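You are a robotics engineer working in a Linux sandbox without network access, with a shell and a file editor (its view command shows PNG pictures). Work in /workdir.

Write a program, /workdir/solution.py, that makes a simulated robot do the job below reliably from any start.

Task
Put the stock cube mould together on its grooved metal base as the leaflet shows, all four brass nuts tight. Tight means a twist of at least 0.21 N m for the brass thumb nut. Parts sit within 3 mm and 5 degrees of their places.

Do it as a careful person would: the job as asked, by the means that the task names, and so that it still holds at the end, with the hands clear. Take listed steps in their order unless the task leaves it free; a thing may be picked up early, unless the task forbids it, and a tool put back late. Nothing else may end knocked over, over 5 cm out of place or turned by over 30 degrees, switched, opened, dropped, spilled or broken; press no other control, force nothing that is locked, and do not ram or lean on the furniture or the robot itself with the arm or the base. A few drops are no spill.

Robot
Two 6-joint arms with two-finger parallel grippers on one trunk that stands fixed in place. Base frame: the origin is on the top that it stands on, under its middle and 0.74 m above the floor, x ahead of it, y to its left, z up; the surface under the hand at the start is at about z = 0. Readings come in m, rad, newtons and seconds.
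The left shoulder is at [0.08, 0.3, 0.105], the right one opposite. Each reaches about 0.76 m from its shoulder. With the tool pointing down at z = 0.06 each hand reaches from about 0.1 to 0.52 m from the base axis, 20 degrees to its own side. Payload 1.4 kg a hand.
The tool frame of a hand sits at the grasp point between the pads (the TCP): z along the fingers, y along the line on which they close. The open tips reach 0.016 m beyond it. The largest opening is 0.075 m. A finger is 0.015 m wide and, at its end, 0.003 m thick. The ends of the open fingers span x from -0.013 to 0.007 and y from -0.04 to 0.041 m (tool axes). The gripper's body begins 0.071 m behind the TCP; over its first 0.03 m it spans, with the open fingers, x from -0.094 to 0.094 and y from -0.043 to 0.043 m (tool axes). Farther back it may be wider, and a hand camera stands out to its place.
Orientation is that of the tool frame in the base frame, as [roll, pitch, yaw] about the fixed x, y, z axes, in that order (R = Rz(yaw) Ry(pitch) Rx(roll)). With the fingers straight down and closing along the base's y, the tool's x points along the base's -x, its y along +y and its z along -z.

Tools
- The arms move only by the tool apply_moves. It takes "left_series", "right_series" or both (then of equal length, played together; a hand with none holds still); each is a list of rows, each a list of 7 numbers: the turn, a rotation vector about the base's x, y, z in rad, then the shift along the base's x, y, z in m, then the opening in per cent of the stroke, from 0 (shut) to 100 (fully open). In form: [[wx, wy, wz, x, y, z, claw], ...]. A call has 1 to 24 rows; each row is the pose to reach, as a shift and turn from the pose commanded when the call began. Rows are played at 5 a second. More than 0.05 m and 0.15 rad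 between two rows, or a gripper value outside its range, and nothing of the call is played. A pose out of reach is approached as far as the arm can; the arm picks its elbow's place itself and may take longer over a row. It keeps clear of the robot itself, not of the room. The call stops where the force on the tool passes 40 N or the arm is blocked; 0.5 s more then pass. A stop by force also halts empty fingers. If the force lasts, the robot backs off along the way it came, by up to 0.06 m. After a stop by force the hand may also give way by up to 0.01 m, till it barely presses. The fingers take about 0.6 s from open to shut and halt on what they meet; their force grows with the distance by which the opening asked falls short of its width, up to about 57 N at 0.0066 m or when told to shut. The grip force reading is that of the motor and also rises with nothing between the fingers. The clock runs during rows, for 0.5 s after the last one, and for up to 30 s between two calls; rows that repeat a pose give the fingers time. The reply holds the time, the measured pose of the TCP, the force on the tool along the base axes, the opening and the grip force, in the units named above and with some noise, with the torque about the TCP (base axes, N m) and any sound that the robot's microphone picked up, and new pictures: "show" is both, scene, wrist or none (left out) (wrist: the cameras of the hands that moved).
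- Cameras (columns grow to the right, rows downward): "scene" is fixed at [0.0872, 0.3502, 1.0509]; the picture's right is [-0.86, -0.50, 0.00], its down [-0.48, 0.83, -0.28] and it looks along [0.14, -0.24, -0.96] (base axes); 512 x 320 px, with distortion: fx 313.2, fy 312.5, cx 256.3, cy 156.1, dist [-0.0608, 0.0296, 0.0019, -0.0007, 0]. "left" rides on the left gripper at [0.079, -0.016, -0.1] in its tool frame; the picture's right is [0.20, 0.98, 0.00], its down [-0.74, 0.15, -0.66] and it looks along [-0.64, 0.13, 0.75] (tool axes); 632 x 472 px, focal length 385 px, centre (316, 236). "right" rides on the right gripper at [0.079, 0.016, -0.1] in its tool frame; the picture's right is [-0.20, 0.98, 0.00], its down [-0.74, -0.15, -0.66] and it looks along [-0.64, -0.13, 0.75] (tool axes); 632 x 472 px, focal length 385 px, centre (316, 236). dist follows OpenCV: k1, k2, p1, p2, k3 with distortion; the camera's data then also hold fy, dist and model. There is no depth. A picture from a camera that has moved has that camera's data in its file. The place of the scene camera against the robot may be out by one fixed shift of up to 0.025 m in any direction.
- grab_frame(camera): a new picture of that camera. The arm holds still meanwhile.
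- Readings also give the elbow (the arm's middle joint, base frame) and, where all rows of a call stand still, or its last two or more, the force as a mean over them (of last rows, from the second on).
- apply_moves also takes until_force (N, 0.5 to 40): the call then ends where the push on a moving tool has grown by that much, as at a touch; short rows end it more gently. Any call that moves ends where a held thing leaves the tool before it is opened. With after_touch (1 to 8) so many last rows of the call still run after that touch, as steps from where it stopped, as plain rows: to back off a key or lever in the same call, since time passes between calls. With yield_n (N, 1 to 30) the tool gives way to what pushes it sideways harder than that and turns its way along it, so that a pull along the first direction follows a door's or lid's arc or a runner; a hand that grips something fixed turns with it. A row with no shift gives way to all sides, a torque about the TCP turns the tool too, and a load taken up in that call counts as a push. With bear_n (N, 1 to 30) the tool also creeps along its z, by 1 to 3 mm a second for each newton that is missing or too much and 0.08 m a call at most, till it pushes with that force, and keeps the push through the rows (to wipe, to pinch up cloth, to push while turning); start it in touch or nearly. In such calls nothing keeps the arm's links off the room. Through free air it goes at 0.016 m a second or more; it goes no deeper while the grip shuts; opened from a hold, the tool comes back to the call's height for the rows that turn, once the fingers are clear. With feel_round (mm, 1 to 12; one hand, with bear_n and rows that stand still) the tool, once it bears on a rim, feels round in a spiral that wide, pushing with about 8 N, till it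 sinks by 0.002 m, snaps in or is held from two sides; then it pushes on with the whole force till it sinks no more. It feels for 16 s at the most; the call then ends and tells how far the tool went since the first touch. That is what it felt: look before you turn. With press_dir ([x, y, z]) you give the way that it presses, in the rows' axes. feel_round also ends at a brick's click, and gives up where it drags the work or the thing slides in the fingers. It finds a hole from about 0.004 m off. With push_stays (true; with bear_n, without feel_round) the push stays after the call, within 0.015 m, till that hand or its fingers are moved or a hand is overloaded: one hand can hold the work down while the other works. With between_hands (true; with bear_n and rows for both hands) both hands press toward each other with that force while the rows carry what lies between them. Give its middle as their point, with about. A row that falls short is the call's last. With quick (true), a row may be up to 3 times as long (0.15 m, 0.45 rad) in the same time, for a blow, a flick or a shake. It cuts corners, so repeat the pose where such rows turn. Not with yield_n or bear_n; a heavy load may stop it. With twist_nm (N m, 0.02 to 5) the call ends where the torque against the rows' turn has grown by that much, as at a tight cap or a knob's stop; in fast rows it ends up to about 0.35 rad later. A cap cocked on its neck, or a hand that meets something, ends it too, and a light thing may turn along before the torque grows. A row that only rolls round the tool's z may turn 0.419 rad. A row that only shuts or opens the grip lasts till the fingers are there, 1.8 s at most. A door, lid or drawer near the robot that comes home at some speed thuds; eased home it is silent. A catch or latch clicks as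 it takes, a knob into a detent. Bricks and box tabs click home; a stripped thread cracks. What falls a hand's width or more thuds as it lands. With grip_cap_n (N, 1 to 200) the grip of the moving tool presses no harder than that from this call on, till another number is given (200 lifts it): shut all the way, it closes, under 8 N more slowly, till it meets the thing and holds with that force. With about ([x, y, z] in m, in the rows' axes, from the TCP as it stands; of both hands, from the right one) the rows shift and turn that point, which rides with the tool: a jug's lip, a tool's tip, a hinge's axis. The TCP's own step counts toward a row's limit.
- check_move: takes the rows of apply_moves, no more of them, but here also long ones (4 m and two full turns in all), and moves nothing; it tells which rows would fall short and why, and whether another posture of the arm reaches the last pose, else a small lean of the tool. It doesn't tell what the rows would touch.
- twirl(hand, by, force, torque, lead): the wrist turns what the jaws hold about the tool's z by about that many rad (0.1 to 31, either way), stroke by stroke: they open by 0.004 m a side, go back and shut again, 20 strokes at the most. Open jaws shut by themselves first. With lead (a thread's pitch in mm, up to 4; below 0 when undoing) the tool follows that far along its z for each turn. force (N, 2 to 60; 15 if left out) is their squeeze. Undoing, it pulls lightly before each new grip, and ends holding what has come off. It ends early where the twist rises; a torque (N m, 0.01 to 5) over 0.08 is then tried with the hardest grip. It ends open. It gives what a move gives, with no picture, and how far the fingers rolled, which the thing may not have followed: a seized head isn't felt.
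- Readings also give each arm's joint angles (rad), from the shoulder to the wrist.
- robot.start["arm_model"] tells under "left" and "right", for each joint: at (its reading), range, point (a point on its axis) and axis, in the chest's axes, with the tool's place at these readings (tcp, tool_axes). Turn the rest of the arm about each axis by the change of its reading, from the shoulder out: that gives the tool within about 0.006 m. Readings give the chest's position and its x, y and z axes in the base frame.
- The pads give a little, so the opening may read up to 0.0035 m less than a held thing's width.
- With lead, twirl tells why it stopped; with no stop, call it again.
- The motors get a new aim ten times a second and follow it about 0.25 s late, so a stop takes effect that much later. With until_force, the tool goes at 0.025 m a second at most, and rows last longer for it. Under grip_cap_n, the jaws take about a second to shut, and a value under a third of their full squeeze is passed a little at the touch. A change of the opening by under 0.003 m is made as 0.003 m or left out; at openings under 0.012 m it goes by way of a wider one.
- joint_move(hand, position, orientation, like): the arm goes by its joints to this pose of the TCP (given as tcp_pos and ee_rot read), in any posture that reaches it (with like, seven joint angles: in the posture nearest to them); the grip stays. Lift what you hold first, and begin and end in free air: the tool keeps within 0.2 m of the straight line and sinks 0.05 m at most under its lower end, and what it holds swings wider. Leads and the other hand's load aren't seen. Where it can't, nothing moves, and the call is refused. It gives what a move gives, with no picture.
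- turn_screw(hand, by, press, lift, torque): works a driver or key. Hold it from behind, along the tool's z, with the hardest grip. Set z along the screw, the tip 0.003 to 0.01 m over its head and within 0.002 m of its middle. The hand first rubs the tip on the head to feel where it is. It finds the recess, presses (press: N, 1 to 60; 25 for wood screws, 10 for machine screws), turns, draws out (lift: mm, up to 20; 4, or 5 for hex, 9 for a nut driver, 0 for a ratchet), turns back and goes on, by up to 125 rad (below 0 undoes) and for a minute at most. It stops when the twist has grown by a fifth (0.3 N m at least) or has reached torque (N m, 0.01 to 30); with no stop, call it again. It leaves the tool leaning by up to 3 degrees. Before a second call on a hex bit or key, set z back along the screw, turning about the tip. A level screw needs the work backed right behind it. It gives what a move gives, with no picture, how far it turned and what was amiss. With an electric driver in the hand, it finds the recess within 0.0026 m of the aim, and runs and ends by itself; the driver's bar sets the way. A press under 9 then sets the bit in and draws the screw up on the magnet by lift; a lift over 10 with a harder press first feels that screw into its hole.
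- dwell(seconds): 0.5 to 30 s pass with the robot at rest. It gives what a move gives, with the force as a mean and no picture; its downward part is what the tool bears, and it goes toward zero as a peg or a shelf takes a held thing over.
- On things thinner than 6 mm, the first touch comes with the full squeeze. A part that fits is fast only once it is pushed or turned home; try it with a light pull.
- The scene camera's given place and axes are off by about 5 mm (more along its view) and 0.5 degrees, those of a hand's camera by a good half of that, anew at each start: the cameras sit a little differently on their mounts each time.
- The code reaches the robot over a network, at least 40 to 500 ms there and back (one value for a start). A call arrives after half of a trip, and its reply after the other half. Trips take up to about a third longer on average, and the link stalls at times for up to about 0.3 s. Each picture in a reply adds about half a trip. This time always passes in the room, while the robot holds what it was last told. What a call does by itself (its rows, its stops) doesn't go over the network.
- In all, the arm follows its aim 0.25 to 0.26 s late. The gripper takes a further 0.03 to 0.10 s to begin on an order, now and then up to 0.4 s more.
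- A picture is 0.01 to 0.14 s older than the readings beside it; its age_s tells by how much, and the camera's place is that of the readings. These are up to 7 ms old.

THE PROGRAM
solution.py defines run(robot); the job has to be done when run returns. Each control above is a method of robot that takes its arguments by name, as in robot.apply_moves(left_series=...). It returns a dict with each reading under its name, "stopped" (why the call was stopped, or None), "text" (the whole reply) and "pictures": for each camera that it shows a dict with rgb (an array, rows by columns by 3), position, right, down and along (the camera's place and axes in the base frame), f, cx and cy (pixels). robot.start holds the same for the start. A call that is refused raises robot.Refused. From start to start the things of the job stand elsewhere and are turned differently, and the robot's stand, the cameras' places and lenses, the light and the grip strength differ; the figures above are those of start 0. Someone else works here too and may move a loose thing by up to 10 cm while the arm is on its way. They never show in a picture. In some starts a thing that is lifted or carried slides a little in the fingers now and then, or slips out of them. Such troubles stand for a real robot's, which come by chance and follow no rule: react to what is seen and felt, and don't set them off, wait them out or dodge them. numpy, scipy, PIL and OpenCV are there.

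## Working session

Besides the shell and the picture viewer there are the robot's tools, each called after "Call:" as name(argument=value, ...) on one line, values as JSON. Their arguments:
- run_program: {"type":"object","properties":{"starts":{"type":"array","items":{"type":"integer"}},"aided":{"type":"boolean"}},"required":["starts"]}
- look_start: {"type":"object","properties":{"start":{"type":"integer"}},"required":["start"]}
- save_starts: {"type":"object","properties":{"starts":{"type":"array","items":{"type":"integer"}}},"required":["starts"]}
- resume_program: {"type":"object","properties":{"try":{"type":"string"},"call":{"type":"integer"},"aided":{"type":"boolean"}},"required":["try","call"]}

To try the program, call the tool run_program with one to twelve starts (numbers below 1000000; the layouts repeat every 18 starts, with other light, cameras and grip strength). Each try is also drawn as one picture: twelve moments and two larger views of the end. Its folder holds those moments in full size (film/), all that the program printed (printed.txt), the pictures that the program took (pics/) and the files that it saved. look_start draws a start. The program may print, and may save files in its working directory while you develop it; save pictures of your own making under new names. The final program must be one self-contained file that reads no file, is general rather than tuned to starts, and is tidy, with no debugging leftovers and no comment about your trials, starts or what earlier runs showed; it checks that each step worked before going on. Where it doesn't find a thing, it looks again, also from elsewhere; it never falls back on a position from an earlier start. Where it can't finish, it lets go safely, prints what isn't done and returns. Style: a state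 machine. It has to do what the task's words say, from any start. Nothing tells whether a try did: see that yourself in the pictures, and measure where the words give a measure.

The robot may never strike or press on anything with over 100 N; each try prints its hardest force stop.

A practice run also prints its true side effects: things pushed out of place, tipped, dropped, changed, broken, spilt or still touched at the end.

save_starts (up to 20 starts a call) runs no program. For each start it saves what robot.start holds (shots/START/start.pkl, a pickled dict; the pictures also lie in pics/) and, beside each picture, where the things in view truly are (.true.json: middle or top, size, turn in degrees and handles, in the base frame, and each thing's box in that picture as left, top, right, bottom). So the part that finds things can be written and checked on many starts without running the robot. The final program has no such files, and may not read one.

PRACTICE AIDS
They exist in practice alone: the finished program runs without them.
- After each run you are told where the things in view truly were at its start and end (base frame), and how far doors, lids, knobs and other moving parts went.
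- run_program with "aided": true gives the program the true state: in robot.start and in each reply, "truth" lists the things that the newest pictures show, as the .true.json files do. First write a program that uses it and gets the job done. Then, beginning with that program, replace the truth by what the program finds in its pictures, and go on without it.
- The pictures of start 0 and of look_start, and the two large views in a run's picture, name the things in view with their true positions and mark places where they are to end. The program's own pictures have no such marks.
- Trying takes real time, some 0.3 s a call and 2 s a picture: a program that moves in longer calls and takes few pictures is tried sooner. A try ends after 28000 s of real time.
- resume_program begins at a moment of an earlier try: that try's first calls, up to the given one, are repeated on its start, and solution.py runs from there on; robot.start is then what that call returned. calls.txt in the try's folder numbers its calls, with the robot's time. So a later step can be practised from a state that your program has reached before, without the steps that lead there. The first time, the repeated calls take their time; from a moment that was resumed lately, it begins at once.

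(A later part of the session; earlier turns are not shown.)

```bash
cd /workdir && cat src/70_bench.py
```

```text
# ----------------------------------------------------------------------------------------------
# The bench: moving about, keeping an eye on the parts, finding and gripping them
# ----------------------------------------------------------------------------------------------

CARRY_HEIGHT = 0.108
SHAKEN = spread(0.003, 0.01)
# The pads centre what they hold, and let it slide and swivel only in their own plane.
GRIPPED = spread((0.001, 0.0004, 0.0008), (0.01, 0.015, 0.006))
SLIPPED = spread((0.0015, 0.0003, 0.004), (0.005, 0.1, 0.005))
# How high over its seat a part may seem to be and still be home: about half of what it stands out when caught.
HOME = {"long slat": 0.0035, "cross slat": 0.0035, "lid": 0.0035, "bar": 0.007, "nut": 0.003}

View = collections.namedtuple("View", "hand picture q")


def eye_of(view):
    return view.hand.pose_at(view.q) @ view.hand.camera.local


def covers(shape, T, other):
    """Whether a shape lying at T covers the middle of another pose."""
    return (np.abs(apply(inverse(T), other[:3, 3])[:2]) < np.array(shape.size[:2]) / 2 + 0.006).all()


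def astray(part, target):
    """How far a part's underside is off a target at most, whichever way round it fits: sideways, and upward."""
    outline, off = part.shape.outline(), inverse(where(target)) @ part.pose()
    outline = outline[outline[:, 2] == 0]
    spin = yaw_of(off) if part.kind == "nut" else np.pi * round(yaw_of(off) / np.pi)
    shifts = apply(off @ flat(yaw=-spin), outline) - outline
    return np.abs(shifts[:, :2]).max(), shifts[:, 2].max()


def is_home(part, target):
    sideways, upward = astray(part, target)
    return sideways < 0.004 and -0.01 < upward < HOME[part.kind] and tilt_of(part.pose()) < 0.07


def play_in_seat(kind):
    if kind.endswith("slat"):
        return spread((0.0005, 0.0005, 0.0001), (0.015, 0.001, 0.003))
    if kind == "nut":
        return spread((0.0003, 0.0003, 0.001), 0.005)
    return spread((0.001, 0.001, 0.0004), (0.005, 0.005, 0.008))


def lodge(part, parent, local):
    part.seat = local
    part.put(parent, local, play_in_seat(part.kind))


class Bench:
    def __init__(self, robot):
        self.robot, self.belief = robot, Belief()
        self.hands = [Hand(robot, self.belief, side) for side in SIDES]
        self.room = Room(self.belief, self.hands)
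        self.planner = Planner(self.belief, self.hands, self.room)
        self.things = {kind: [self.belief.part(kind) for _ in range(count)] for kind, (count, _) in LOOKS.items()}
        self.base = self.things["base"][0]
        for size in ("long", "cross"):
            rack = self.things[size + " rack"][0]
            self.things[size + " slat"] = [self.belief.part(size + " slat") for _ in rack.shape.slots]
            for slat, y in zip(self.things[size + " slat"], rack.shape.slots):
                lodge(slat, rack, flat(0, y, RACK_FLOOR))
        self.hints, self.last_seen = {kind: [] for kind in SHAPES}, {}
        self.unparked = []

    def held(self):
        return next((hand.held for hand in self.hands if hand.held), None)

    def seated(self, kind):
        return [part for part in self.things[kind] if part.parent is self.base and part.seat is not None]

    def open_seats(self, kind):
        return [Target(self.base, seat, True) for seat in LEAFLET[kind]
                if all(apart(seat, part.seat) > 0.01 for part in self.seated(kind))]

    # Moving about

    @staticmethod
    def headroom(hand, T):
        """How far a hand at T has to rise for it and its load to clear all parts."""
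        return max(0.0, CARRY_HEIGHT - apply(T, hand.loaded_points())[:, 2].min())

    def park(self, but=None):
        """Takes the empty hands out of the way."""
        for hand in [hand for hand in self.unparked if hand is not but and not hand.held]:
            self.swing(hand, hand.parked())
            self.unparked.remove(hand)

    def travel(self, hand, goal, opening=None):
        self.park(but=hand)
        if hand not in self.unparked:
            self.unparked.append(hand)
        self.swing(hand, goal, opening)

    def swing(self, hand, goal, opening=None):
        """Goes up, over and down to a pose, by a way that the robot allows. Empty fingers take an opening on the way."""
        claw = hand.claw if opening is None or hand.held else 100 * opening / STROKE
        for out, over in itertools.product(*[hand.exits(T, self.headroom(hand, T)) for T in (hand.pose(), goal)]):
            up = [hand.posture(T) for T in hand.line(out)]
            down = [hand.posture(shifted(goal, (over - goal)[:3, 3] * share)) for share in (1, 0.5, 0)]
            way = self.crossing(hand, up[-1], down[0]) + down[1:]
            if not hand.barred(up + way):
                hand.follow(up + way, [hand.claw] * len(up) + [claw] * len(way))
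                return
        self.planner.mishaps.append((hand, goal))
        raise OutOfReach(f"the {hand.side} arm finds no way to {goal[:3, 3].round(3)}")

    def crossing(self, hand, first, last):
        """The joint readings between two postures: the straight way if it is clear, or else the clearest."""
        points, drawn_in, ways = hand.loaded_points(), hand.posture(hand.stance(0, 0.2)), []
        for stops in ([], [np.r_[last[0], first[1:]]], [np.r_[first[0], last[1:]]],
                      [np.r_[q[0], drawn_in[1:5], q[5]] for q in (first, last)], [np.r_[0, q[1:]] for q in (first, last)]):
            stops = [first, *stops, last]
            way = [q for a, b in zip(stops, stops[1:]) for q in np.linspace(a, b, int(np.abs(b - a).max() / 0.15) + 2)[1:]]
            gap = min(min(self.room.clearance(apply(hand.pose_at(q), points), [hand.held]), hand.leeway(q) / 2) for q in way)
            ways.append((gap - 0.002 * len(stops), way))
            if gap > 0.012:
                break
        return max(ways, key=lambda way: way[0])[1]

    def rise(self, hand):
        """Draws a hand straight up out of the work, as far as it can go."""
        if (height := min(0.04, self.headroom(hand, hand.pose()))) > 0.005:
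            with contextlib.suppress(OutOfReach):
                hand.go(raised(hand.pose(), height), 0.012)

    def retreat(self, hand):
        """Gets a hand clear after a mishap. It keeps only a part that it truly carries."""
        if hand.held:
            hand.open_to(0, 3)
            if hand.opening < 0.002:
                self.forget(hand.held)
                hand.held = None
        if hand.held is None and hand.claw == 0:
            hand.relax()
            hand.open_to(hand.opening + 0.014, 2, grip_cap_n=200)
        if self.held() is not hand.held and apart(hand.pose(), self.held().pose()) < 0.1:
            hand.go(hand.pose() @ flat(z=-0.05), 0.012)
        self.rise(hand)

    # Keeping an eye on the parts

    def in_view(self, hand):
        """The known parts near a hand, with those that sit in something set back to their seats."""
        parts = [part for part in self.belief.known() if apart(part.root().pose(), hand.pose()) < 0.36]
        for part in parts:
            if part.seat is not None:
                lodge(part, part.parent, part.seat)
        return parts

    def sight(self, hand, *need, doubts=(), alone=(), may_hide=None):
        """Takes a picture in which the parts in need, with all that they are in or hold, have to be as believed."""
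        picture, held = hand.look(), [hand.held] if hand.held else []
        if held and hand.opening < 0.002:
            raise Lost(hand.held)
        groups = [self.belief.family(part) for part in need] + [[part] for part in (*alone, *held)]
        parts = list(dict.fromkeys(self.in_view(hand) + sum(groups, [])))
        doubts = [{hand: SHAKEN, **{part: SLIPPED / 2 for part in held}}, *({part: 2 * SLIPPED} for part in held),
                  *doubts, {hand: 2.5 * SHAKEN}]
        return self.belief.observe(picture, hand.camera, parts, groups, doubts, may_hide)

    def watch(self, hand, part, may_hide=None):
        """Looks at the held part, if any, and at a part that someone may have moved, if any."""
        root = part and part.root()
        if part and self.sight(hand, part, alone={part} - {root}, doubts=[{root: lying(0.012, 0.15)}], may_hide=may_hide):
            return
        if hand.held and not self.sight(hand):
            raise Lost(hand.held)
        if part:
            raise Lost(part if part is not root and self.sight(hand, root) else root)

    def recount(self, picture, hand, part):
        """Tries a part at its echoes, as slots look alike and so does a bar along its length. Gives the match that is kept."""
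        before, results = self.belief.save(), []
        for shift in (np.zeros(3), *part.shape.echoes):
            part.local = part.local @ flat(*shift)
            part.loosen(spread(0.002 * (shift != 0), 0))
            match = Match.of(self.belief.learn(picture, hand.camera, self.belief.family(part)).values())
            results.append((match.evidence() - 400 * np.linalg.norm(shift), match, self.belief.save() if shift.any() else before))
            self.belief.restore(before)
        _, match, saved = max(results, key=lambda result: result[0])
        self.belief.restore(saved)
        return match

    @staticmethod
    def aim(hand, goal, look, rounds=2, **bounds):
        """Looks and corrects until the tool is at goal(), which changes with each look."""
        for _ in range(rounds):
            look()
            if not hand.settle(goal(), **bounds):
                return

    # Finding parts

    def missing(self):
        return [kind for kind, things in self.things.items() if any(part.local is None for part in things)]

    def forget(self, part):
        self.last_seen[part], self.hints[part.kind] = part.pose(), []
        part.parent = part.local = part.seat = None

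    def lost(self, kind):
        """The missing parts of a kind that have been seen before."""
        return [part for part in self.things[kind] if part.local is None and part in self.last_seen]

    def may_have_fallen(self, kind):
        return kind in GRIPS and bool(self.lost(kind))

    def taken(self, T):
        """Whether a known part lies at this place."""
        return any(covers(part.shape, part.pose(), T) for part in self.belief.parts if part.on_table())

    def sightings(self, picture, eye, kind):
        added = {part.shape.colour: 0.7 for part in self.belief.family(self.things[kind][0])} if kind == "base" else {}
        return sightings(picture, eye, kind, {**added, **LOOKS[kind][1]}) if kind in LOOKS else []

    def confirm(self, view, kind, place):
        """Takes a missing part to lie near a place if its edges show there."""
        hand, part = view.hand, next(part for part in self.things[kind] if part.local is None)
        yaws = (0.0, np.pi) if part in self.last_seen and len(self.belief.family(part)) > 1 else (0.0,)
        others, before, results = self.in_view(hand), self.belief.save(), []
        for yaw in yaws:
            part.put(None, place @ flat(yaw=yaw), lying(0.014, 0.12))
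            family = self.belief.family(part)
            matches = self.belief.observe(view.picture, hand.camera, others + family, [family], [{hand: SHAKEN}])
            if matches and part.shape.echoes:
                matches = [self.recount(view.picture, hand, part)]
            found, doubt, after = part.local, self.belief.doubt(part, hand.camera), self.belief.save()
            self.belief.restore(before)
            shows = matches and matches[0].good(0.62 if kind == "nut" else 0.7, 40)
            if shows and doubt[:2].max() < 0.004 and not self.taken(found):
                results.append((matches[0].edges, after))
        if results:
            self.belief.restore(max(results, key=lambda result: result[0])[1])
            for other in self.belief.known("bar", "nut"):
                if other is not part and other.on_table() and covers(part.shape, part.local, other.pose()):
                    self.forget(other)

    @staticmethod
    def view(hand):
        return View(hand, hand.look(), hand.q)

    def review(self, views):
        """Learns what some views show of the known parts."""
        for view in views:
            view.hand.recall(view.q)
            if known := self.in_view(view.hand):
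                self.belief.observe(view.picture, view.hand.camera, known, [known], [{view.hand: SHAKEN}])

    def seek(self, view, kind, fresh):
        """Tries the hints for a kind of part that a view's fresh sightings bear out."""
        view.hand.recall(view.q)
        tried, hints = [], self.hints[kind] + [(0.7, self.last_seen[part]) for part in self.lost(kind)]
        for _, place in sorted(hints, key=lambda hint: -hint[0]):
            outline = apply(inverse(eye_of(view)) @ place, SHAPES[kind].outline())
            shown = view.picture.lookup(view.picture.free, view.picture.pixels(outline)).mean() > 0.65
            backed = any(apart(place, T) < 0.05 and merit > 0.55 for merit, T in fresh)
            repeated = any(apart(place, T) < 0.02 and abs(wrap(yaw_of(place) - yaw_of(T), np.pi)) < 0.2 for T in tried)
            if kind in self.missing() and shown and backed and not repeated and not self.taken(place) and len(tried) < 4:
                tried.append(place)
                self.confirm(view, kind, place)

    def hunt(self, views, part, place):
        """Looks round a place for a part that may lie any way up, or may have dropped into a seat or a slot.

        If something like the part shows, but not well in every view, it gives that pose as a lead.
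        """
        hunt, shape, others = Hunt(self.room, part.shape), part.shape, self.belief.known(part.kind)
        for view in views:
            self.review([view])
            hunt.add(view.picture, view.hand.camera, self.in_view(view.hand))
        targets = self.planner.slots(part) + (self.open_seats(part.kind) if self.base.local is not None else [])
        guesses = [*hunt.likeliest(place, 6), place, *(T for _, T in self.hints[part.kind])]
        guesses = sorted((T for guess in guesses for T in (guess, overturned(shape, guess))), key=hunt.merit_of)[-11:]
        guesses += [self.last_seen[part], *sorted(map(where, targets), key=hunt.merit_of)[-2:]]
        results = []

        def attempt(guess):
            part.put(None, guess, spread(0.003, 0.06))
            matches = []
            for view in views[1:] + views:
                view.hand.recall(view.q)
                parts = list(dict.fromkeys([part, *self.in_view(view.hand)]))
                matches.append(self.belief.learn(view.picture, view.hand.camera, parts)[part])
            matches, merit = matches[-len(views):], hunt.merit_of(part.local)
            match = Match.of(matches)
            alone = all(np.linalg.norm(apply(part.local - other.pose(), hunt.middle)) > 0.008 for other in others)
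            sure = match.good(0.7) and all(match.good(0.45, 18) for match in matches)
            credit = alone * (merit > 0.2) * above_table(apply(part.local, shape.edges[:, :3])[:, 2].min())
            results.append((credit * match.good(0.6, 60) * match.evidence(), sure))
            return results[-1][0]

        if not self.belief.settle_on(guesses, attempt):
            return None
        T = plainest(part.kind, part.local)
        if not max(results)[1]:
            part.local = None
            return T
        if home := next((target for target in targets if is_home(part, target)), None):
            lodge(part, home.parent, home.local)
        elif apply(T, shape.outline())[:, 2].max() < shape.size[2] + 0.003 and tilt_of(T) < 0.15:
            part.put(None, flat(*T[:2, 3], 0, yaw_of(T)), lying(0.002, 0.03))
        else:
            part.put(None, T, spread(0.002, 0.03))
        return None

    def discover(self, views, hunted=None, place=None):
        """Looks for the missing parts in some views, the large ones first, and charts the table. Gives the hunt's lead."""
        postures = [hand.q for hand in self.hands]
        self.review(views)
        for kind in self.missing():
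            seen = [(view, fresh) for view in views if (fresh := self.sightings(view.picture, eye_of(view), kind))]
            for view, fresh in sorted(seen, key=lambda pair: -pair[1][0][0]):
                self.hints[kind] += fresh
                if kind in self.missing() and not self.may_have_fallen(kind):
                    self.seek(view, kind, fresh)
            if len(views) > 1 and kind not in self.missing():
                self.review([view for view, _ in seen])
        lead = hunted and self.hunt(views, hunted, place)
        self.room.chart([(view.picture, eye_of(view)) for view in views])
        for hand, q in zip(self.hands, postures):
            hand.recall(q)
        return lead

    def glance(self, data):
        """Takes hints from a picture of the scene camera."""
        picture = Picture(data)
        for kind in self.missing():
            self.hints[kind] += self.sightings(picture, picture.place, kind)

    def sweep(self, radius=0.14, spin=0.0):
        """Swings the hands over the table, looking for parts and mapping what is in the way."""
        views = []
        for hand in self.lookouts():
            for heading in np.linspace(-1.25 if radius < 0.16 else -0.8, PARKED if radius < 0.16 else 0.7, 7):
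                with contextlib.suppress(OutOfReach):
                    self.travel(hand, hand.stance(heading, radius, spin * hand.outward), STROKE)
                    views.append(self.view(hand))
        self.discover(views)

    def lookouts(self):
        """The hands to search with: a hand that holds something is not put aside."""
        return [hand for hand in self.hands if hand.held] or self.hands

    def vantages(self, T, back=0.03, height=0.135, hands=None):
        """Hands and poses from which a place can be seen well, the easiest first."""
        options = []
        for hand, spin, tilt in itertools.product(hands or self.lookouts(), (0, -0.8, 0.8, -1.6, 1.6), (0, 0.2, 0.4)):
            yaw = hand.heading_to(T) + spin
            wanted = tool_down(flat(*T[:2, 3], height, yaw)[:3] @ (-back - 0.2 * tilt, 0, 0, 1), yaw, tilt)
            for view in hand.exits(wanted, self.headroom(hand, wanted)):
                x, y, z = apply(inverse(view @ hand.camera.local), T[:3, 3])
                off_centre = max(0, abs(y / z + 0.12) - 0.27, abs(x) / z - 0.5)
                cost = self.planner.strain(hand, view, 0, STROKE, hand.held) + tilt + 0.3 * abs(spin) + 6 * off_centre
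                if cost < BEARABLE:
                    options.append((cost + self.planner.aversion(hand, view), hand, view))
        return [option[1:] for option in sorted(options, key=lambda option: option[0])]

    def visit(self, kind, place, follow_up=True):
        """Takes a closer look at a place, from three sides if a part may have fallen there."""
        hunted, views = self.lost(kind)[0] if self.may_have_fallen(kind) else None, []
        for hand, view in self.vantages(flat(*place[:2, 3]), 0.03 + SHAPES[kind].size[0] / 5):
            if len(views) < (3 if hunted else 1) and all(apart(view @ hand.camera.local, eye_of(other)) > 0.05 for other in views):
                with contextlib.suppress(OutOfReach):
                    self.travel(hand, view, STROKE)
                views.append(self.view(hand))
        if views and (lead := self.discover(views, hunted, place)) is not None and follow_up:
            self.visit(kind, lead, False)

    def visit_hints(self, kind, radius=0.0):
        """Visits where a missing kind of part was last seen, or a ring round that, and where something like it showed."""
        angles = self.belief.random.uniform(0, 2 * np.pi) + np.arange(3 if radius else 1) * 2 * np.pi / 3
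        for place, angle in itertools.product([self.last_seen[part] for part in self.lost(kind)], angles):
            if kind in self.missing():
                self.visit(kind, shifted(place, radius * turn(EZ * angle)[0]))
        for _ in range(3):
            hints = [hint for hint in self.hints[kind] if not self.taken(hint[1])]
            if kind not in self.missing() or not hints:
                return
            place = max(hints, key=lambda hint: hint[0])[1]
            self.visit(kind, place)
            self.hints[kind] = [hint for hint in self.hints[kind] if apart(hint[1], place) > 0.03]

    # Gripping

    def pick(self, plan):
        hand, part, grip = plan.hand, plan.part, plan.grip
        above = apply(inverse(grip.tips), part.shape.outline())[:, 2].max() + 0.009

        def goal(height=0.0):
            return attitude(part) @ flat(yaw=plan.spin) @ shifted(grip.tool, height * grip.tips[:3, 2])

        def look():
            self.watch(hand, part)

        planned = part.pose()
        self.travel(hand, goal(0.06 if plan.meeting is None else STAND_OFF), grip.opening)
        look()
        if part.root().shape.echoes and plan.meeting is None:
            self.recount(hand.picture, hand, part.root())
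        if apart(planned, part.pose()) > 0.03:
            raise Setback(f"the {part.kind} has been moved")
        hand.go(goal(above))
        self.aim(hand, lambda: goal(above), look, side=0.002, height=0.003, lean=0.03, yaw=0.03)
        hand.go(goal())
        self.aim(hand, goal, look, side=0.0015, height=0.002, lean=0.025, yaw=0.025)
        hand.open_to(0, 2)
        if abs(hand.opening - grip.width) > 0.003:
            hand.open_to(grip.opening, 2)
            raise Setback(f"the fingers didn't close on the {part.kind} as they should")
        tips = inverse(grip.tool) @ grip.tips
        slide = twist_of(inverse(hand.pose() @ tips) @ goal() @ tips) * (1, 0, 1, 0, 1, 0)
        part.seat, hand.held, hand.grip = None, part, grip
        part.put(hand, tips @ step(slide) @ inverse(grip.tips), GRIPPED, grip.tips)

    def hand_over(self, plan):
        """Offers a held part to the plan's hand, and lets go once that has it."""
        giver = plan.part.parent
        self.rise(giver)
        self.watch(giver, None)
        self.travel(giver, plan.meeting @ inverse(plan.part.local))
        self.watch(giver, None)
        self.pick(plan)
        giver.held = None
        self.retreat(giver)
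        self.park()
```

```bash
cd /workdir && cat src/74_fit.py src/76_screw.py src/80_job.py
```

```text
# ----------------------------------------------------------------------------------------------
# Putting a held part into its place
# ----------------------------------------------------------------------------------------------

class Fitting:
    def __init__(self, bench, plan):
        self.bench, self.hand, self.part, self.target = bench, plan.hand, plan.part, plan.target
        self.gate = GATES[self.part.kind] if self.target.seat else 0.016
        self.slotted = self.part.kind == "long slat" or self.part.kind == "cross slat" and not self.target.seat
        self.pitch = 0.004 / (self.part.shape.size[0] / 2)

    def goal(self, z, x=0.0, y=0.0, yaw=0.0, pitch=0.0):
        """The tool pose that has the part this far off its target."""
        return raised(where(self.target) @ flat(x, y, 0, yaw) @ pose(turn(-EY * pitch), 0) @ inverse(self.part.local), z)

    def height(self):
        return astray(self.part, self.target)[1]

    def strayed(self):
        return astray(self.part, self.target)[0] > 0.0045

    def interlocked(self):
        """Whether a cross slat is so deep in the long slats that it could drag them out with it."""
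        if self.part.kind != "cross slat" or not self.target.seat or self.target.parent.local is None:
            return False
        sideways, upward = astray(self.part, self.target)
        return sideways < 0.012 and upward < 0.02

    def look(self):
        self.bench.watch(self.hand, self.target.parent, may_hide=self.target.parent if self.part.kind == "lid" else None)

    def carry(self):
        """Lifts the part and brings it over its target. The lid hides the base, so that is first seen from two sides."""
        bench, hand = self.bench, self.hand
        bench.rise(hand)
        bench.watch(hand, None)
        if self.part.kind == "lid" and self.target.seat:
            for spin in (0.9, -0.9):
                bench.travel(hand, shifted(self.goal(0.05), turn(EZ * (spin + yaw_of(self.goal(0)))) @ (-0.07, 0, 0)))
                bench.watch(hand, self.target.parent)
        bench.travel(hand, self.goal(self.gate + 0.03))
        self.look()

    def fit(self):
        hand, drift = self.hand, 0.0
        if self.target.parent is None:
            hand.go(self.goal(self.gate))
            hand.go(self.goal(-0.002), 0.005, touch=True)
            return
        ready = (self.gate, 0.003, 0, 0, self.pitch) if self.slotted else (self.gate,)
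        for attempt in range(4):
            if not self.interlocked():
                if self.height() < self.gate / 2:
                    hand.go(raised(hand.pose(), self.gate - self.height()), 0.012)
                hand.go(self.goal(*ready))
                self.bench.aim(hand, lambda: self.goal(*ready), self.look, 3, side=0.001, height=0.0015 if self.slotted else 0.0025)
            elif attempt > 1:
                break
            if self.slotted:
                self.slot_in(drift)
            else:
                self.ease_in(0.5 + 0.5 * attempt)
            self.look()
            if self.height() < HOME[self.part.kind] and not self.strayed():
                if self.part.kind == "lid" and apart(self.part.pose(), where(self.target)) > 0.0009:
                    self.bench.aim(hand, lambda: self.goal(0.002), self.look, 3, side=0.0006, height=0.001, lean=0.01)
                return
            drift = np.clip(drift + 0.7 * (inverse(where(self.target)) @ self.part.pose())[1, 3], -0.003, 0.003)
        raise Setback(f"the {self.part.kind} doesn't go home")

    def slot_in(self, drift):
        """Feels a slat's near end into its slot, draws it up against the slot's end, and lets the rest down."""
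        pitch = self.pitch
        path = [(0.012, 0.003, 0, pitch)] + [(0.008, 0.003, yaw, pitch) for yaw in (0, 0.012, 0.025, 0, -0.012, -0.025, -0.012, 0)]
        pushes = [(0, 0, 0)] * 2 + [(0, 0, -1)] * 7
        path += [(0.006, 0, 0, pitch), (0.005, 0, 0, 0.8 * pitch), (0.004, 0, 0, 0.4 * pitch)]
        pushes += [(-1.5, 0, -1), (-2.5, 0, -1), (-2.5, 0, -1)]
        for k, yaw in enumerate((0, 0.012, 0, -0.012, 0, 0.015, 0, -0.015, 0, 0)):
            path.append((max(0.0, 0.003 - 0.001 * k), 0, yaw, 0))
            pushes.append((-2.0 * (k < 5), 0, -2))
        poses = [self.goal(z, x, -drift, yaw, slope) for z, x, yaw, slope in path]
        self.hand.trace(poses, pushes=np.array(pushes) @ where(self.target)[:3, :3].T, touch=True)

    def ease_in(self, sway):
        """Lets the part down in short steps that steer it back over its seat, and wriggles it where it catches."""
        hand, catches = self.hand, 0
        if self.height() > self.gate - 0.003:
            hand.go(self.goal(self.gate - 0.004))
            hand.settle(self.goal((inverse(where(self.target)) @ self.part.pose())[2, 3]), side=0.0012, height=0.002, tries=2)
        for count in range(1, 16):
            before = self.height()
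            hand.trace([self.goal(max(before - drop, -0.001)) for drop in (0.0025, 0.005)], touch=True)
            if self.height() < 0.0015 or self.strayed() and not self.interlocked():
                return
            caught = self.height() > before - 0.0012
            if caught or count % 3 == 2:
                self.look()
            if caught:
                if catches == 3 or catches and self.height() < HOME[self.part.kind]:
                    return
                catches += 1
                self.wriggle(sway + 0.5 * catches)

    def wriggle(self, sway):
        """Presses the part down lightly while it sways round its place; a slat between notches only sways lengthwise."""
        height, angles = self.height(), np.arange(20) * np.pi / 4
        across = not (self.part.kind == "cross slat" and height < 0.022)
        size = np.interp(angles, (0, 2 * np.pi, 3.5 * np.pi, angles[-1]), (0.4, 1, 1, 0))
        heights = np.interp(angles, (0, 3 * np.pi), (height, max(0.0, height - 0.004)))
        rounds = np.c_[np.cos(angles), across * np.sin(angles), across * np.sin(1.5 * angles)] * size[:, None]
        poses = [self.goal(z, *offset) for z, offset in zip(heights, rounds * (0.0015, 0.0015, 0.012))]
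        self.hand.trace(poses, pushes=(rounds * (sway, sway, 0) - EZ) @ where(self.target)[:3, :3].T, touch=True)

    def release(self):
        hand, part, target = self.hand, self.part, self.target
        hand.relax()
        local = inverse(target.parent.pose()) @ part.pose() if target.seat and self.height() > HOME[part.kind] else target.local
        hand.open_to(hand.grip.opening, 2)
        hand.held = None
        doubt = spread((0.0015, 0.0015, 0.002), (0.03, 0.02, 0.015)) if target.parent else lying(0.004, 0.04)
        part.put(target.parent, local, doubt)
        hand.go(raised(hand.pose(), 0.035), 0.012)

    def inspect(self):
        """Makes sure that the part sits in its target after it was let go."""
        bench, hand, part, target = self.bench, self.hand, self.part, self.target
        if part.kind == "lid":
            for _, view in bench.vantages(part.pose(), 0.13, hands=[hand])[:1]:
                bench.travel(hand, view)
        doubt = spread((0.003, 0.003, 0.007), (0.08, 0.05, 0.03)) if target.parent else lying(0.01, 0.1)
        seen = tilt_of(target.local) < 0.1 and bench.sight(hand, part, alone=[part], doubts=[{part: doubt}])
        if not seen or target.parent and not is_home(part, target):
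            raise Lost(part)
        if target.parent:
            lodge(part, target.parent, target.local)


# ----------------------------------------------------------------------------------------------
# Turning a nut on its stud
# ----------------------------------------------------------------------------------------------

# Twists as the wrist reads them (N m), which is about 0.1 more than the nut bears.
SNUG, FIRM, TIGHT = 0.2, 0.3, 0.42


class Screwing:
    def __init__(self, bench, nut):
        self.bench, self.nut = bench, nut
        self.hand, self.grip, self.yaws = bench.planner.strokes(nut)

    def goal(self, yaw, height=0.0):
        return raised(flat(*self.nut.pose()[:3, 3], yaw) @ self.grip.tool, height)

    def look(self):
        nut = self.nut
        if not self.bench.sight(self.hand, nut, alone=[nut], doubts=[{nut: spread((0, 0, 0.003), 0)}]):
            self.bench.watch(self.hand, nut)
        nut.seat = flat(*nut.seat[:2, 3], np.clip(nut.local[2, 3], BAR_TOP, NUT_START))

    def approach(self):
        middle = np.median(self.yaws)
        self.bench.travel(self.hand, self.goal(middle, 0.025), self.grip.opening)
        self.look()
        self.hand.go(self.goal(middle))

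    def wind_up(self):
        """Swings the open fingers back to where a stroke begins, and centres them on the nut."""
        hand, yaws = self.hand, self.yaws
        now = wrap(yaw_of(hand.pose() @ inverse(self.grip.tool)) - yaws.mean()) + yaws.mean()
        hand.trace([self.goal(yaw) for yaw in yaws[yaws >= min(now, yaws[0])][::3][::-1]], speed=3)
        self.bench.aim(hand, lambda: self.goal(yaws[0]), self.look, side=0.0025, height=0.002, lean=0.03, yaw=0.1)

    def let_go(self):
        self.hand.relax()
        self.hand.open_to(self.grip.opening, 2, grip_cap_n=200)

    def run_down(self):
        """Spins the nut down to just over its bar, with a light grip."""
        self.approach()
        for _ in range(int(70 / np.ptp(self.yaws))):
            self.wind_up()
            if self.nut.seat[2, 3] < BAR_TOP + 0.0013:
                return
            self.hand.open_to(0, 3, grip_cap_n=25)
            self.hand.trace([self.goal(yaw) for yaw in self.yaws[::-3][::-1]], speed=3, touch=True)
            self.let_go()
        raise Setback("the nut doesn't run down")

    def twist(self):
        hand = self.hand
        return (hand.torque + np.cross(hand.pose()[:3, 3] - self.nut.pose()[:3, 3], hand.force))[2]

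    def tighten(self):
        """Turns the nut on with the hardest grip, a bit at a time, until it holds against the resting wrist.

        Weak fingers slip before the twist reads tight; then a long run of firm readings will do.
        """
        self.approach()
        firm = 0
        for _ in range(int(32 / np.ptp(self.yaws))):
            self.wind_up()
            self.hand.open_to(0, 3, grip_cap_n=200)
            yaws, count = self.yaws[1:], 2
            while len(yaws):
                self.hand.trace([self.goal(yaw) for yaw in yaws[:count]], touch=True)
                twist = self.twist()
                firm += twist > FIRM
                if twist > TIGHT or firm > 8:
                    self.let_go()
                    return
                yaws, count = yaws[count:], 3 if firm or twist > SNUG else 8
            self.let_go()
        raise Setback("the nut doesn't get tight")


# ----------------------------------------------------------------------------------------------
# The job
# ----------------------------------------------------------------------------------------------

# Sweeps of the hands (radius and spin), each of which shows the table from another side.
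SWEEPS = ((0.22, 0.0), (0.2, -1.4), (0.14, 0.0), (0.2, 1.4))
PATIENCE = 12
# Where the machine goes on to when one of its last states fails.
WAY_OUT = {"give_up": "set_down", "set_down": "clear", "clear": "report"}


class Job:
    """The state machine. Each state is a method that gives the name of the next one."""

    def __init__(self, robot):
        self.robot, self.bench = robot, Bench(robot)
        self.state = "survey"
        self.kind = self.wanted = self.plan = self.fitting = self.trouble = None
        self.detours = self.searches = self.sweeps = 0
        self.rounds = collections.Counter()

    def run(self):
        while self.state:
            try:
                self.state = getattr(self, self.state)()
            except (Setback, self.robot.Refused) as trouble:
                print(f"{self.state}: {trouble}")
                self.trouble, self.detours = trouble, self.detours + 1
                self.state = WAY_OUT.get(self.state, "give_up" if self.detours > PATIENCE else "recover")

    def survey(self):
        for hand in self.bench.hands:
            hand.calibrate(self.robot.start["pictures"][hand.side])
        self.bench.glance(self.robot.start["pictures"]["scene"])
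        self.bench.sweep()
        for kind in self.bench.missing():
            self.bench.visit_hints(kind)
        return "choose"

    def choose(self):
        """Finds the step that is due. A part that stays missing waits, as the others of its kind may be hiding it."""
        bench = self.bench
        self.kind = next((kind for kind in LEAFLET if bench.open_seats(kind)), None)
        needed = [bench.base] if bench.held() or not self.kind else [bench.base, *(part.root() for part in bench.things[self.kind])]
        self.wanted = next((thing.kind for thing in needed if thing.local is None), None)
        if self.wanted == "base" or self.wanted and (self.searches < 2 or not self.at_hand()):
            return "search"
        return "consider" if self.kind else "screw"

    def at_hand(self):
        return [part for part in self.bench.belief.known(self.kind) if part not in self.bench.seated(self.kind)]

    def search(self):
        bench = self.bench
        bench.park()
        bench.glance(self.robot.grab_frame(camera="scene")["pictures"]["scene"])
        bench.visit_hints(self.wanted)
        if self.wanted in bench.missing():
            self.sweeps += 1
            if self.wanted in LOOKS:
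                bench.sweep(*SWEEPS[(self.sweeps - 1) % len(SWEEPS)])
            bench.visit_hints(self.wanted, 0.09 + 0.07 * (self.searches % 3))
        if self.wanted in bench.missing():
            self.searches += 1
            raise Setback(f"a {self.wanted} is still missing")
        return "choose"

    def consider(self):
        """Plans the next move. What is held comes first, then what lies loose on the base."""
        bench, held = self.bench, self.bench.held()
        parts = [held] if held else self.at_hand()
        parts = [part for part in parts if covers(bench.base.shape, bench.base.pose(), part.pose())] or parts
        seats = sorted(bench.open_seats(self.kind), key=lambda seat: -apart(where(seat), parts[0].root().pose()))
        seats = [seat for seat in seats if astray(parts[0], seat)[0] < 0.014] or seats
        plan = parts[0].kind == self.kind and bench.planner.plan(parts, seats[:1] if self.kind.endswith("slat") else seats)
        self.plan = plan or held and bench.planner.aside(held)
        if not self.plan:
            if not held:
                bench.forget(parts[0].root())
            raise Setback(f"no way was found to bring a {self.kind} to its place")
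        self.fitting = Fitting(bench, self.plan)
        if not held:
            return "pick"
        return "carry" if self.plan.meeting is None else "hand_over"

    def pick(self):
        self.bench.pick(self.plan)
        return "consider" if self.plan.grip in SIDE_GRIPS[self.kind] else "carry"

    def hand_over(self):
        self.bench.hand_over(self.plan)
        return "carry"

    def carry(self):
        if not self.fitting.interlocked():
            self.fitting.carry()
        return "fit"

    def fit(self):
        self.fitting.fit()
        return "release"

    def release(self):
        self.fitting.release()
        return "inspect"

    def inspect(self):
        self.fitting.inspect()
        if self.plan.target.seat:
            return "progress"
        self.detours += 1
        return "give_up" if self.detours > PATIENCE else "choose"

    def screw(self):
        """Goes round the nuts three times: to run them down, to tighten them, and to make sure that they stayed tight."""
        nut = min(self.bench.seated("nut"), key=lambda nut: (self.rounds[nut], nut.pose()[1, 3]))
        if self.rounds[nut] == 3:
            return "clear"
        if self.rounds[nut] == 0:
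            Screwing(self.bench, nut).run_down()
        else:
            Screwing(self.bench, nut).tighten()
        self.rounds[nut] += 1
        return "progress"

    def progress(self):
        self.detours = self.searches = 0
        self.bench.planner.mishaps.clear()
        return "choose"

    def recover(self):
        bench = self.bench
        bench.planner.mishaps += [(hand, hand.pose()) for hand in bench.unparked]
        if bench.held() and self.fitting.interlocked():
            return "release"
        if isinstance(self.trouble, Lost) and self.trouble.part is bench.held():
            self.trouble.part.loosen(2 * SLIPPED)
        elif isinstance(self.trouble, Lost):
            bench.forget(self.trouble.part)
        for hand in bench.unparked:
            bench.retreat(hand)
        return "choose"

    def give_up(self):
        """Puts a part that is still held into a rack or onto the table."""
        bench = self.bench
        if bench.held() and not self.fitting.interlocked():
            for hand in bench.unparked:
                bench.retreat(hand)
            bench.park()
            plan = bench.held() and bench.planner.aside(bench.held())
            if not plan:
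                return "set_down"
            self.fitting = Fitting(bench, plan)
            self.fitting.carry()
            self.fitting.fit()
        if bench.held():
            self.fitting.release()
        return "clear"

    def set_down(self):
        """Lowers a part that couldn't be put away until it touches something."""
        if part := self.bench.held():
            hand = part.parent
            hand.go(raised(hand.pose(), -apply(hand.pose(), hand.loaded_points())[:, 2].min()), 0.005, until_force=6)
        return "clear"

    def clear(self):
        for hand in self.bench.unparked:
            hand.held = None
            self.bench.retreat(hand)
        self.bench.park()
        return "report"

    def report(self):
        undone = [f"{count} x {kind} not in place" for kind in LEAFLET if (count := len(self.bench.open_seats(kind)))]
        if loose := sum(self.rounds[nut] < 2 for nut in self.bench.things["nut"]):
            undone.append(f"{loose} x nut not tight")
        print("Not done: " + ", ".join(undone) if undone else "The mould is together and its four nuts are tight.")


def run(robot):
    Job(robot).run()
```

```bash
cd /workdir && cat dev/lg.sh; dev/lg.sh 031_start316 535 640 | cut -c1-220 | head -120
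```

```text
#!/bin/bash
# lg.sh run from to [pattern]
awk -v a=$2 -v b=$3 '{n=substr($1,2)+0} n>=a&&n<=b' /workdir/runs/$1/dbg.txt | grep -v LAST | grep "${4:-.}" | sed 's/TRUTH \[[^]]*\]//; s/  */ /g; s/array//g; s/\[ /[/g' | cut -c1-${W:-170}
[535] step [-0.6 -0.6 -3.9 -4.8 1.6 0.8] F [1.4 2.9 -1. ] T [20. 30. -70.] inbase [60.4 0.6 62. ] yaw 167.0 tilt 2 [0.054, 0.07] 
[536] obs r OK b156:0.66 b78:0.79 | b148:0.81 b77:0.88 0.8s F [0.6 2.2 -0.6] op 23.0
[536] rel [-0.6 0.9 5.2 11.8 10.8 -5.2] inbase [60.4 0.6 62. ] yaw 167.0 tilt 2 [0.054, 0.07]
[537] obs r OK b158:0.82 b77:0.88 0.4s F [0.9 1.6 0.1] op 23.0
[537] rel [-0.7 0.9 5.1 10.6 10.7 -5.5] inbase [60.4 0.6 62. ] yaw 167.0 tilt 2 [0.054, 0.07]
[537] STATE release 1106s
[539] open 0.04 -> 0.04 0.1 F [-0.3 0.1 -0.3] T [60. 20. -20.]
[540] go [0.9 1.3 0.4 4.9 0.4 -3.6] F [-0.1 -0.2 -1.9]
[540] STATE inspect 1112s
[541] obs r OK b295:0.79 b121:0.90 | b292:0.86 b120:0.92 0.7s F [0. -0.9 -1. ] op 40.0
[541] INSPECT bar#5 [0.1 -0.2 1.2 -4.7 5. -0.3] inbase [60.4 0.6 60. ] yaw 167.0 tilt 0 [0.054, 0.066]
[541] STATE progress 1113s
[541] STATE choose 1113s
[541] STATE consider 1113s
[542] PLAN (1.26, 'right', 'bar#4', 'tilt', 0.3, ([0., 0., 4.]), 'seat', '', '', ([60., 0., 54.])) 0.9s
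[542] STATE pick 1114s
[543] travel right [0.7 4.9 1.6 -13.8 -9.2 -4.2]
[544] obs r OK b133:0.87 0.3s F [-0.4 -0.4 0.9] op 40.0
[544] recount 133:0.89 209:0.47 192:0.51 184:0.52 173:0.54 163:0.58 156:0.60 152:0.62 147:0.67 142:0.71 138:0.73 129:0.74 124:0.75 119:0.73 115:0.70 110:0.69 106:0.69 101
[545] go [-0.9 2.1 -1.4 0.3 2. -2.7] F [-0.8 -0.8 0.5]
[546] obs r OK b152:0.92 0.3s F [-0.7 0.2 0.8] op 40.0
[547] settle 1 [0. -1.9 0.6 -17.7 -9.1 -7. ]
[548] obs r OK b142:0.96 0.3s F [-0.4 -0.9 1.4] op 40.0
[549] go [2. -1.8 -0.4 2.4 -1.5 1.4] F [1.7 2.8 9.9]
[550] obs r OK b144:0.95 0.3s F [1.3 1.6 9.4] op 40.0
[551] open 0 -> 0.023 53.1 F [-1.6 -0.4 3.5] T [100. 0. 20.]
[551] STATE carry 1126s
[552] go [0.4 0.7 -1.1 4.2 0.2 6. ] F [-0.2 0.1 -2. ]
[553] obs r OK b84:0.92 0.0s F [0.6 0.5 -1.7] op 23.0
[553] rel [-168.1 -484.1 -12. -14.3 1. -1804.8] inbase [425.3 -170.7 47. ] yaw -117.0 tilt 0 [0.041, 0.054]
[555] travel right [5.7 -4.1 3.8 -10.1 -21. -13.2]
[556] obs r OK b276:0.75 b84:0.91 | b281:0.82 b84:0.92 0.7s F [-1.7 -2.6 -2. ] op 23.0
[556] rel [-7.1 0.9 58.5 9.9 14.4 -2.2] inbase [-60.4 -13.9 120. ] yaw -13.0 tilt 1 [0.113, 0.126]
[556] STATE fit 1139s
[557] go [-6.2 0.9 -0.7 13.4 9.3 1.2] F [-1.6 -2.3 -0.5]
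[558] obs r OK b249:0.76 b84:0.91 | b250:0.80 b84:0.91 0.7s F [-0.6 1.5 -0.6] op 23.0
[558] rel [7.3 -1.1 33. -9. -23.8 -11.1] inbase [-58.7 0.8 95. ] yaw -13.0 tilt 2 [0.085, 0.104]
[561] settle 3 [-0.3 0.7 2.5 0. -10.1 -3.8]
[562] obs r OK b260:0.80 b84:0.92 | b269:0.83 b84:0.92 0.7s F [1.8 1.9 0.1] op 23.0
[562] rel [-0.1 -1.6 28.8 -0.3 -6. -3.6] inbase [-58.3 -5.3 90. ] yaw -13.0 tilt 0 [0.084, 0.097]
[563] settle 1 [0.3 0.2 0.1 -8.6 -1.8 -4.5]
[564] obs r OK b260:0.80 b84:0.93 0.4s F [-0.5 -0.3 -1.9] op 23.0
[564] POOR cross rack#2:54:0.48
[564] rel [0.3 -0.5 30.1 6.6 4.6 5.3] inbase [-59.1 -6.5 92. ] yaw -12.0 tilt 1 [0.086, 0.098]
[565] go [-3.4 -1. -0.7 -9.3 8.8 4.4] F [0. 0.9 2. ]
[567] settle 2 [1.4 -1.1 3.9 2.9 -12.6 -2.9]
[568] step [-1.2 -2.4 -3.4 -6.1 3.1 -2.3] F [3.5 2.5 1.8] T [-20. 100. -10.] inbase [-61.5 -5. 86. ] yaw -13.0 tilt 1 [0.078, 0.094] 
[569] step [-1.2 -2.4 -4.6 -6.1 2.5 -2.6] F [3.8 3.6 2.8] T [-10. 180. -30.] inbase [-61.5 -5. 86. ] yaw -13.0 tilt 1 [0.078, 0.094] 
[570] obs r OK b256:0.76 b84:0.94 | b263:0.86 b84:0.94 0.6s F [3.8 2.8 1.6] op 23.0
[570] POOR cross rack#2:53:0.55
[570] rel [-0.3 1.3 24.1 7.3 -18.1 1.9] inbase [-61.5 -5. 86. ] yaw -13.0 tilt 1 [0.078, 0.094]
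[571] trace [0.9 -4.6 -0.6 -6.3 -2.7 -3.5] F [6.1 3.6 1.7] T [-50. 40. 30.] inbase [-63.9 -7.6 85. ] yaw -13.0 tilt 1 [0.078, 0.091] 
[572] step [0.9 -4. -4.2 -11. -0.7 -2.9] F [3. 3. 1.8] T [0. 120. -20.] inbase [-63.2 -6.4 85. ] yaw -13.0 tilt 1 [0.078, 0.092] 
[573] obs r OK b264:0.80 b84:0.94 | b274:0.86 b84:0.94 0.6s F [2.7 1.9 1.1] op 23.0
[573] POOR cross rack#2:56:0.52
[573] rel [-1.8 3. 23. 12.5 -9.7 -1.8] inbase [-63.2 -6.4 85. ] yaw -13.0 tilt 1 [0.078, 0.092]
[574] trace [0.1 -4.3 -2.3 -6.5 1.8 -3.2] F [-0.2 -1.2 0.4] T [-40. -30. -20.] inbase [-62.4 -5.2 84. ] yaw -13.0 tilt 1 [0.078, 0.091] 
[575] step [-0.8 -3.2 -5. -13. 5.3 -1.5] F [3.9 1.8 1.9] T [10. 110. -20.] inbase [-62.4 -5.2 85. ] yaw -13.0 tilt 1 [0.078, 0.092] 
[576] obs r OK b261:0.83 b86:0.92 0.4s F [1.3 1.8 2. ] op 23.0
[576] POOR cross rack#2:55:0.50
[576] rel [0.5 2.6 22.7 11.6 -2. 1.1] inbase [-62.4 -5.2 85. ] yaw -13.0 tilt 1 [0.078, 0.092]
[577] trace [1.1 -3.5 -2.8 -10.9 -1.4 -2.8] F [1.2 1.2 1. ] T [-30. -80. 30.] inbase [-63. -7.4 85. ] yaw -13.0 tilt 1 [0.078, 0.091] 
[578] step [0.4 -3.1 -4.6 -16.9 6.3 -2. ] F [2.5 2.5 2.1] T [30. 140. -60.] inbase [-63. -7.4 85. ] yaw -13.0 tilt 1 [0.078, 0.092] 
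[579] obs r OK b265:0.81 b85:0.80 0.4s F [2.3 3.8 1.4] op 23.0
[579] POOR cross rack#2:57:0.47
[579] rel [-0.6 3.2 23. 17.5 -2.8 2.1] inbase [-63. -7.4 85. ] yaw -13.0 tilt 1 [0.078, 0.092]
[580] obs r OK b269:0.79 b85:0.83 | b272:0.87 b87:0.93 0.6s F [1.6 2.4 1.7] op 23.0
[580] POOR cross rack#2:59:0.58
[580] rel [-1.7 3. 22.8 17.9 -7.1 2.2] inbase [-63. -7.4 85. ] yaw -13.0 tilt 1 [0.078, 0.092]
[581] go [2.1 -1.8 1. -3.9 -11.6 -2.5] F [-2.9 -1.9 -1.9]
[582] obs r OK b279:0.82 b87:0.91 0.4s F [-3.3 -1.9 -0.5] op 23.0
[582] POOR cross rack#2:56:0.44
[582] rel [-3. 0. 29.2 -0. 11.1 1.2] inbase [-59.6 -8.6 92. ] yaw -13.0 tilt 1 [0.085, 0.098]
[585] settle 3 [-0.6 -0.7 0. 0.9 -4.4 -0.2]
[586] obs r OK b263:0.79 b87:0.93 | b267:0.88 b87:0.92 0.7s F [1.7 2.9 0.3] op 23.0
[586] POOR cross rack#2:55:0.55
[586] rel [-0.7 -0. 30.8 0.1 -9. -2.1] inbase [-60.3 -5.7 93. ] yaw -13.0 tilt 1 [0.086, 0.1]
[587] go [-0.7 -1.7 -0.1 3. -0.6 0.1] F [2.4 2.5 2.2]
[588] settle 1 [-0.3 -0.5 1.8 -1.8 -5.2 -0.9]
[589] step [-3.6 -2.1 -3.6 -9.1 6.8 -0.5] F [2.1 3.5 0.8] T [-50. 50. -10.] inbase [-61.9 -3. 87. ] yaw -13.0 tilt 1 [0.079, 0.095] 
[590] obs r OK b251:0.81 b89:0.91 0.4s F [3.3 1.2 0.7] op 23.0
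[590] POOR cross rack#2:54:0.51
[590] rel [3.6 1.9 24.6 8.5 -7. -0.4] inbase [-61.9 -3. 87. ] yaw -13.0 tilt 1 [0.079, 0.095]
[591] trace [-4.1 -1.5 -1.3 -8.4 7.5 1.2] F [2.4 0.6 0.1] T [-20. 40. 30.] inbase [-62.1 -2. 85. ] yaw -13.0 tilt 1 [0.078, 0.093] 
[592] step [-3.1 -1.1 -4.4 -4.6 10.3 -0.6] F [1.1 -0.8 0.4] T [10. 80. 60.] inbase [-60.9 -2.8 86. ] yaw -13.0 tilt 1 [0.078, 0.094] 
[593] obs r OK b253:0.79 b89:0.90 | b257:0.88 b91:0.91 0.6s F [3. 0.8 1.3] op 23.0
[593] POOR cross rack#2:52:0.48
[593] rel [2.6 0.9 23.7 7.5 -21.4 -3.1] inbase [-60.9 -2.8 86. ] yaw -13.0 tilt 1 [0.078, 0.094]
[594] trace [-3.5 -3.5 -1. -8.7 9.6 -6.5] F [2.3 0.1 1. ] T [-40. 30. 20.] inbase [-63.1 -2.3 85. ] yaw -13.0 tilt 1 [0.078, 0.092] 
[595] step [-2.5 -2.1 -3.8 -6.7 7.5 -0.9] F [3.7 0.6 0.9] T [60. 80. 40.] inbase [-60.9 -2.8 85. ] yaw -13.0 tilt 1 [0.078, 0.093] 
[596] obs r OK b257:0.84 b91:0.91 0.4s F [2.2 1.1 0.5] op 23.0
[596] POOR cross rack#2:53:0.50
[596] rel [2.6 1.3 23.1 6.7 -8.6 -0.5] inbase [-60.9 -2.8 85. ] yaw -13.0 tilt 1 [0.078, 0.093]
[597] trace [-4.4 -11.9 -0.3 -51.5 6.6 0.3] F [-1.7 -1.4 -1.3] T [60. -30. -10.] inbase [-76.3 -7.4 83. ] yaw -13.0 tilt 4 [0.077, 0.09] 
[598] step [-3.9 -13.3 -5.5 -51.1 20.4 -3.1] F [5.4 4.7 1.9] T [40. 60. -90.] inbase [-75.3 -7.1 85. ] yaw -13.0 tilt 4 [0.076, 0.093] 
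[599] obs r OK b251:0.77 b91:0.91 | b260:0.84 b91:0.92 0.7s F [2.7 3.4 0.8] op 23.0
[599] rel [-0.2 15.6 22.6 59. -21.6 -2.5] inbase [-75.3 -7.1 85. ] yaw -13.0 tilt 4 [0.076, 0.093]
[600] go [-2.1 -2. -1. -13.3 -1.7 -3.6] F [-3.2 -1.5 -1.9]
[601] obs r OK b257:0.84 b91:0.91 0.4s F [-2.7 -1.9 -1.2] op 23.0
[601] POOR cross rack#2:59:0.48
[601] rel [1.7 0.6 31.6 10.1 3.1 3.3] inbase [-60.5 -4.7 94. ] yaw -13.0 tilt 1 [0.087, 0.101]
[604] settle 3 [-0.7 -1.5 0.4 3.1 -8.4 -2.3]
[605] obs r OK b266:0.81 b91:0.92 0.4s F [-1.3 -2.3 -2.3] op 23.0
[605] POOR cross rack#2:56:0.46
[605] rel [-0.3 0.7 30. -5.6 5.3 1.7] inbase [-61. -6.9 92. ] yaw -13.0 tilt 0 [0.086, 0.099]
[606] go [-1.3 -2.1 -3.1 -7.7 5.2 0.8] F [5.7 3. 1.3]
[608] settle 2 [-0.2 -0.3 -1.1 1.4 -2.2 0.9]
[609] step [-0.4 -0.5 -1.3 -2.9 2. 0.7] F [2.2 1.3 1.1] T [0. 40. 10.] inbase [-60. -6.7 90. ] yaw -13.0 tilt 1 [0.082, 0.098] 
[610] step [0.1 -0. -0.1 -1.5 0.3 0.6] F [2.6 1.9 1.2] T [-10. 60. 10.] inbase [-59.1 -6.5 86. ] yaw -13.0 tilt 1 [0.078, 0.093] 
[611] obs r OK b263:0.78 b91:0.92 | b273:0.88 b91:0.92 0.6s F [2.2 1.6 0.5] op 23.0
[611] POOR cross rack#2:52:0.53
[611] rel [-0.7 -1.1 23.4 2.1 -16.2 -3.6] inbase [-59.1 -6.5 86. ] yaw -13.0 tilt 1 [0.078, 0.093]
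[612] step [-0.9 0.8 -1.7 -3.3 -3.1 -5.1] F [0.5 1.2 1.5] T [-60. 110. -30.] inbase [-59.3 -5.5 85. ] yaw -13.0 tilt 1 [0.078, 0.091] 
[613] step [-0.7 0.6 -4.3 -4.1 -5.2 -6.2] F [1.4 1.2 5.2] T [40. 90. 10.] inbase [-59.3 -5.5 84. ] yaw -13.0 tilt 1 [0.078, 0.091] 
[614] obs r OK b265:0.86 b91:0.92 0.4s F [1.5 1. 4.7] op 23.0
[614] POOR cross rack#2:52:0.48
[614] rel [0.5 -0.7 22. 3.8 4.6 5.8] inbase [-59.3 -5.5 84. ] yaw -13.0 tilt 1 [0.078, 0.091]
[615] trace [-3.1 -1.1 -3.1 -16.3 9.4 -8.1] F [3.4 2. 3. ] T [-20. 150. 20.] inbase [-61.9 -3. 85. ] yaw -13.0 tilt 2 [0.077, 0.092] 
[616] step [-3.8 -0.5 -3.9 -7.3 12. -3.7] F [2.3 0.5 3.3] T [50. 220. 50.] inbase [-60.9 -2.8 85. ] yaw -13.0 tilt 2 [0.077, 0.092] 
[617] obs r OK b252:0.80 b91:0.72 | b254:0.86 b90:0.91 0.7s F [1.9 1. 2.6] op 23.0
```

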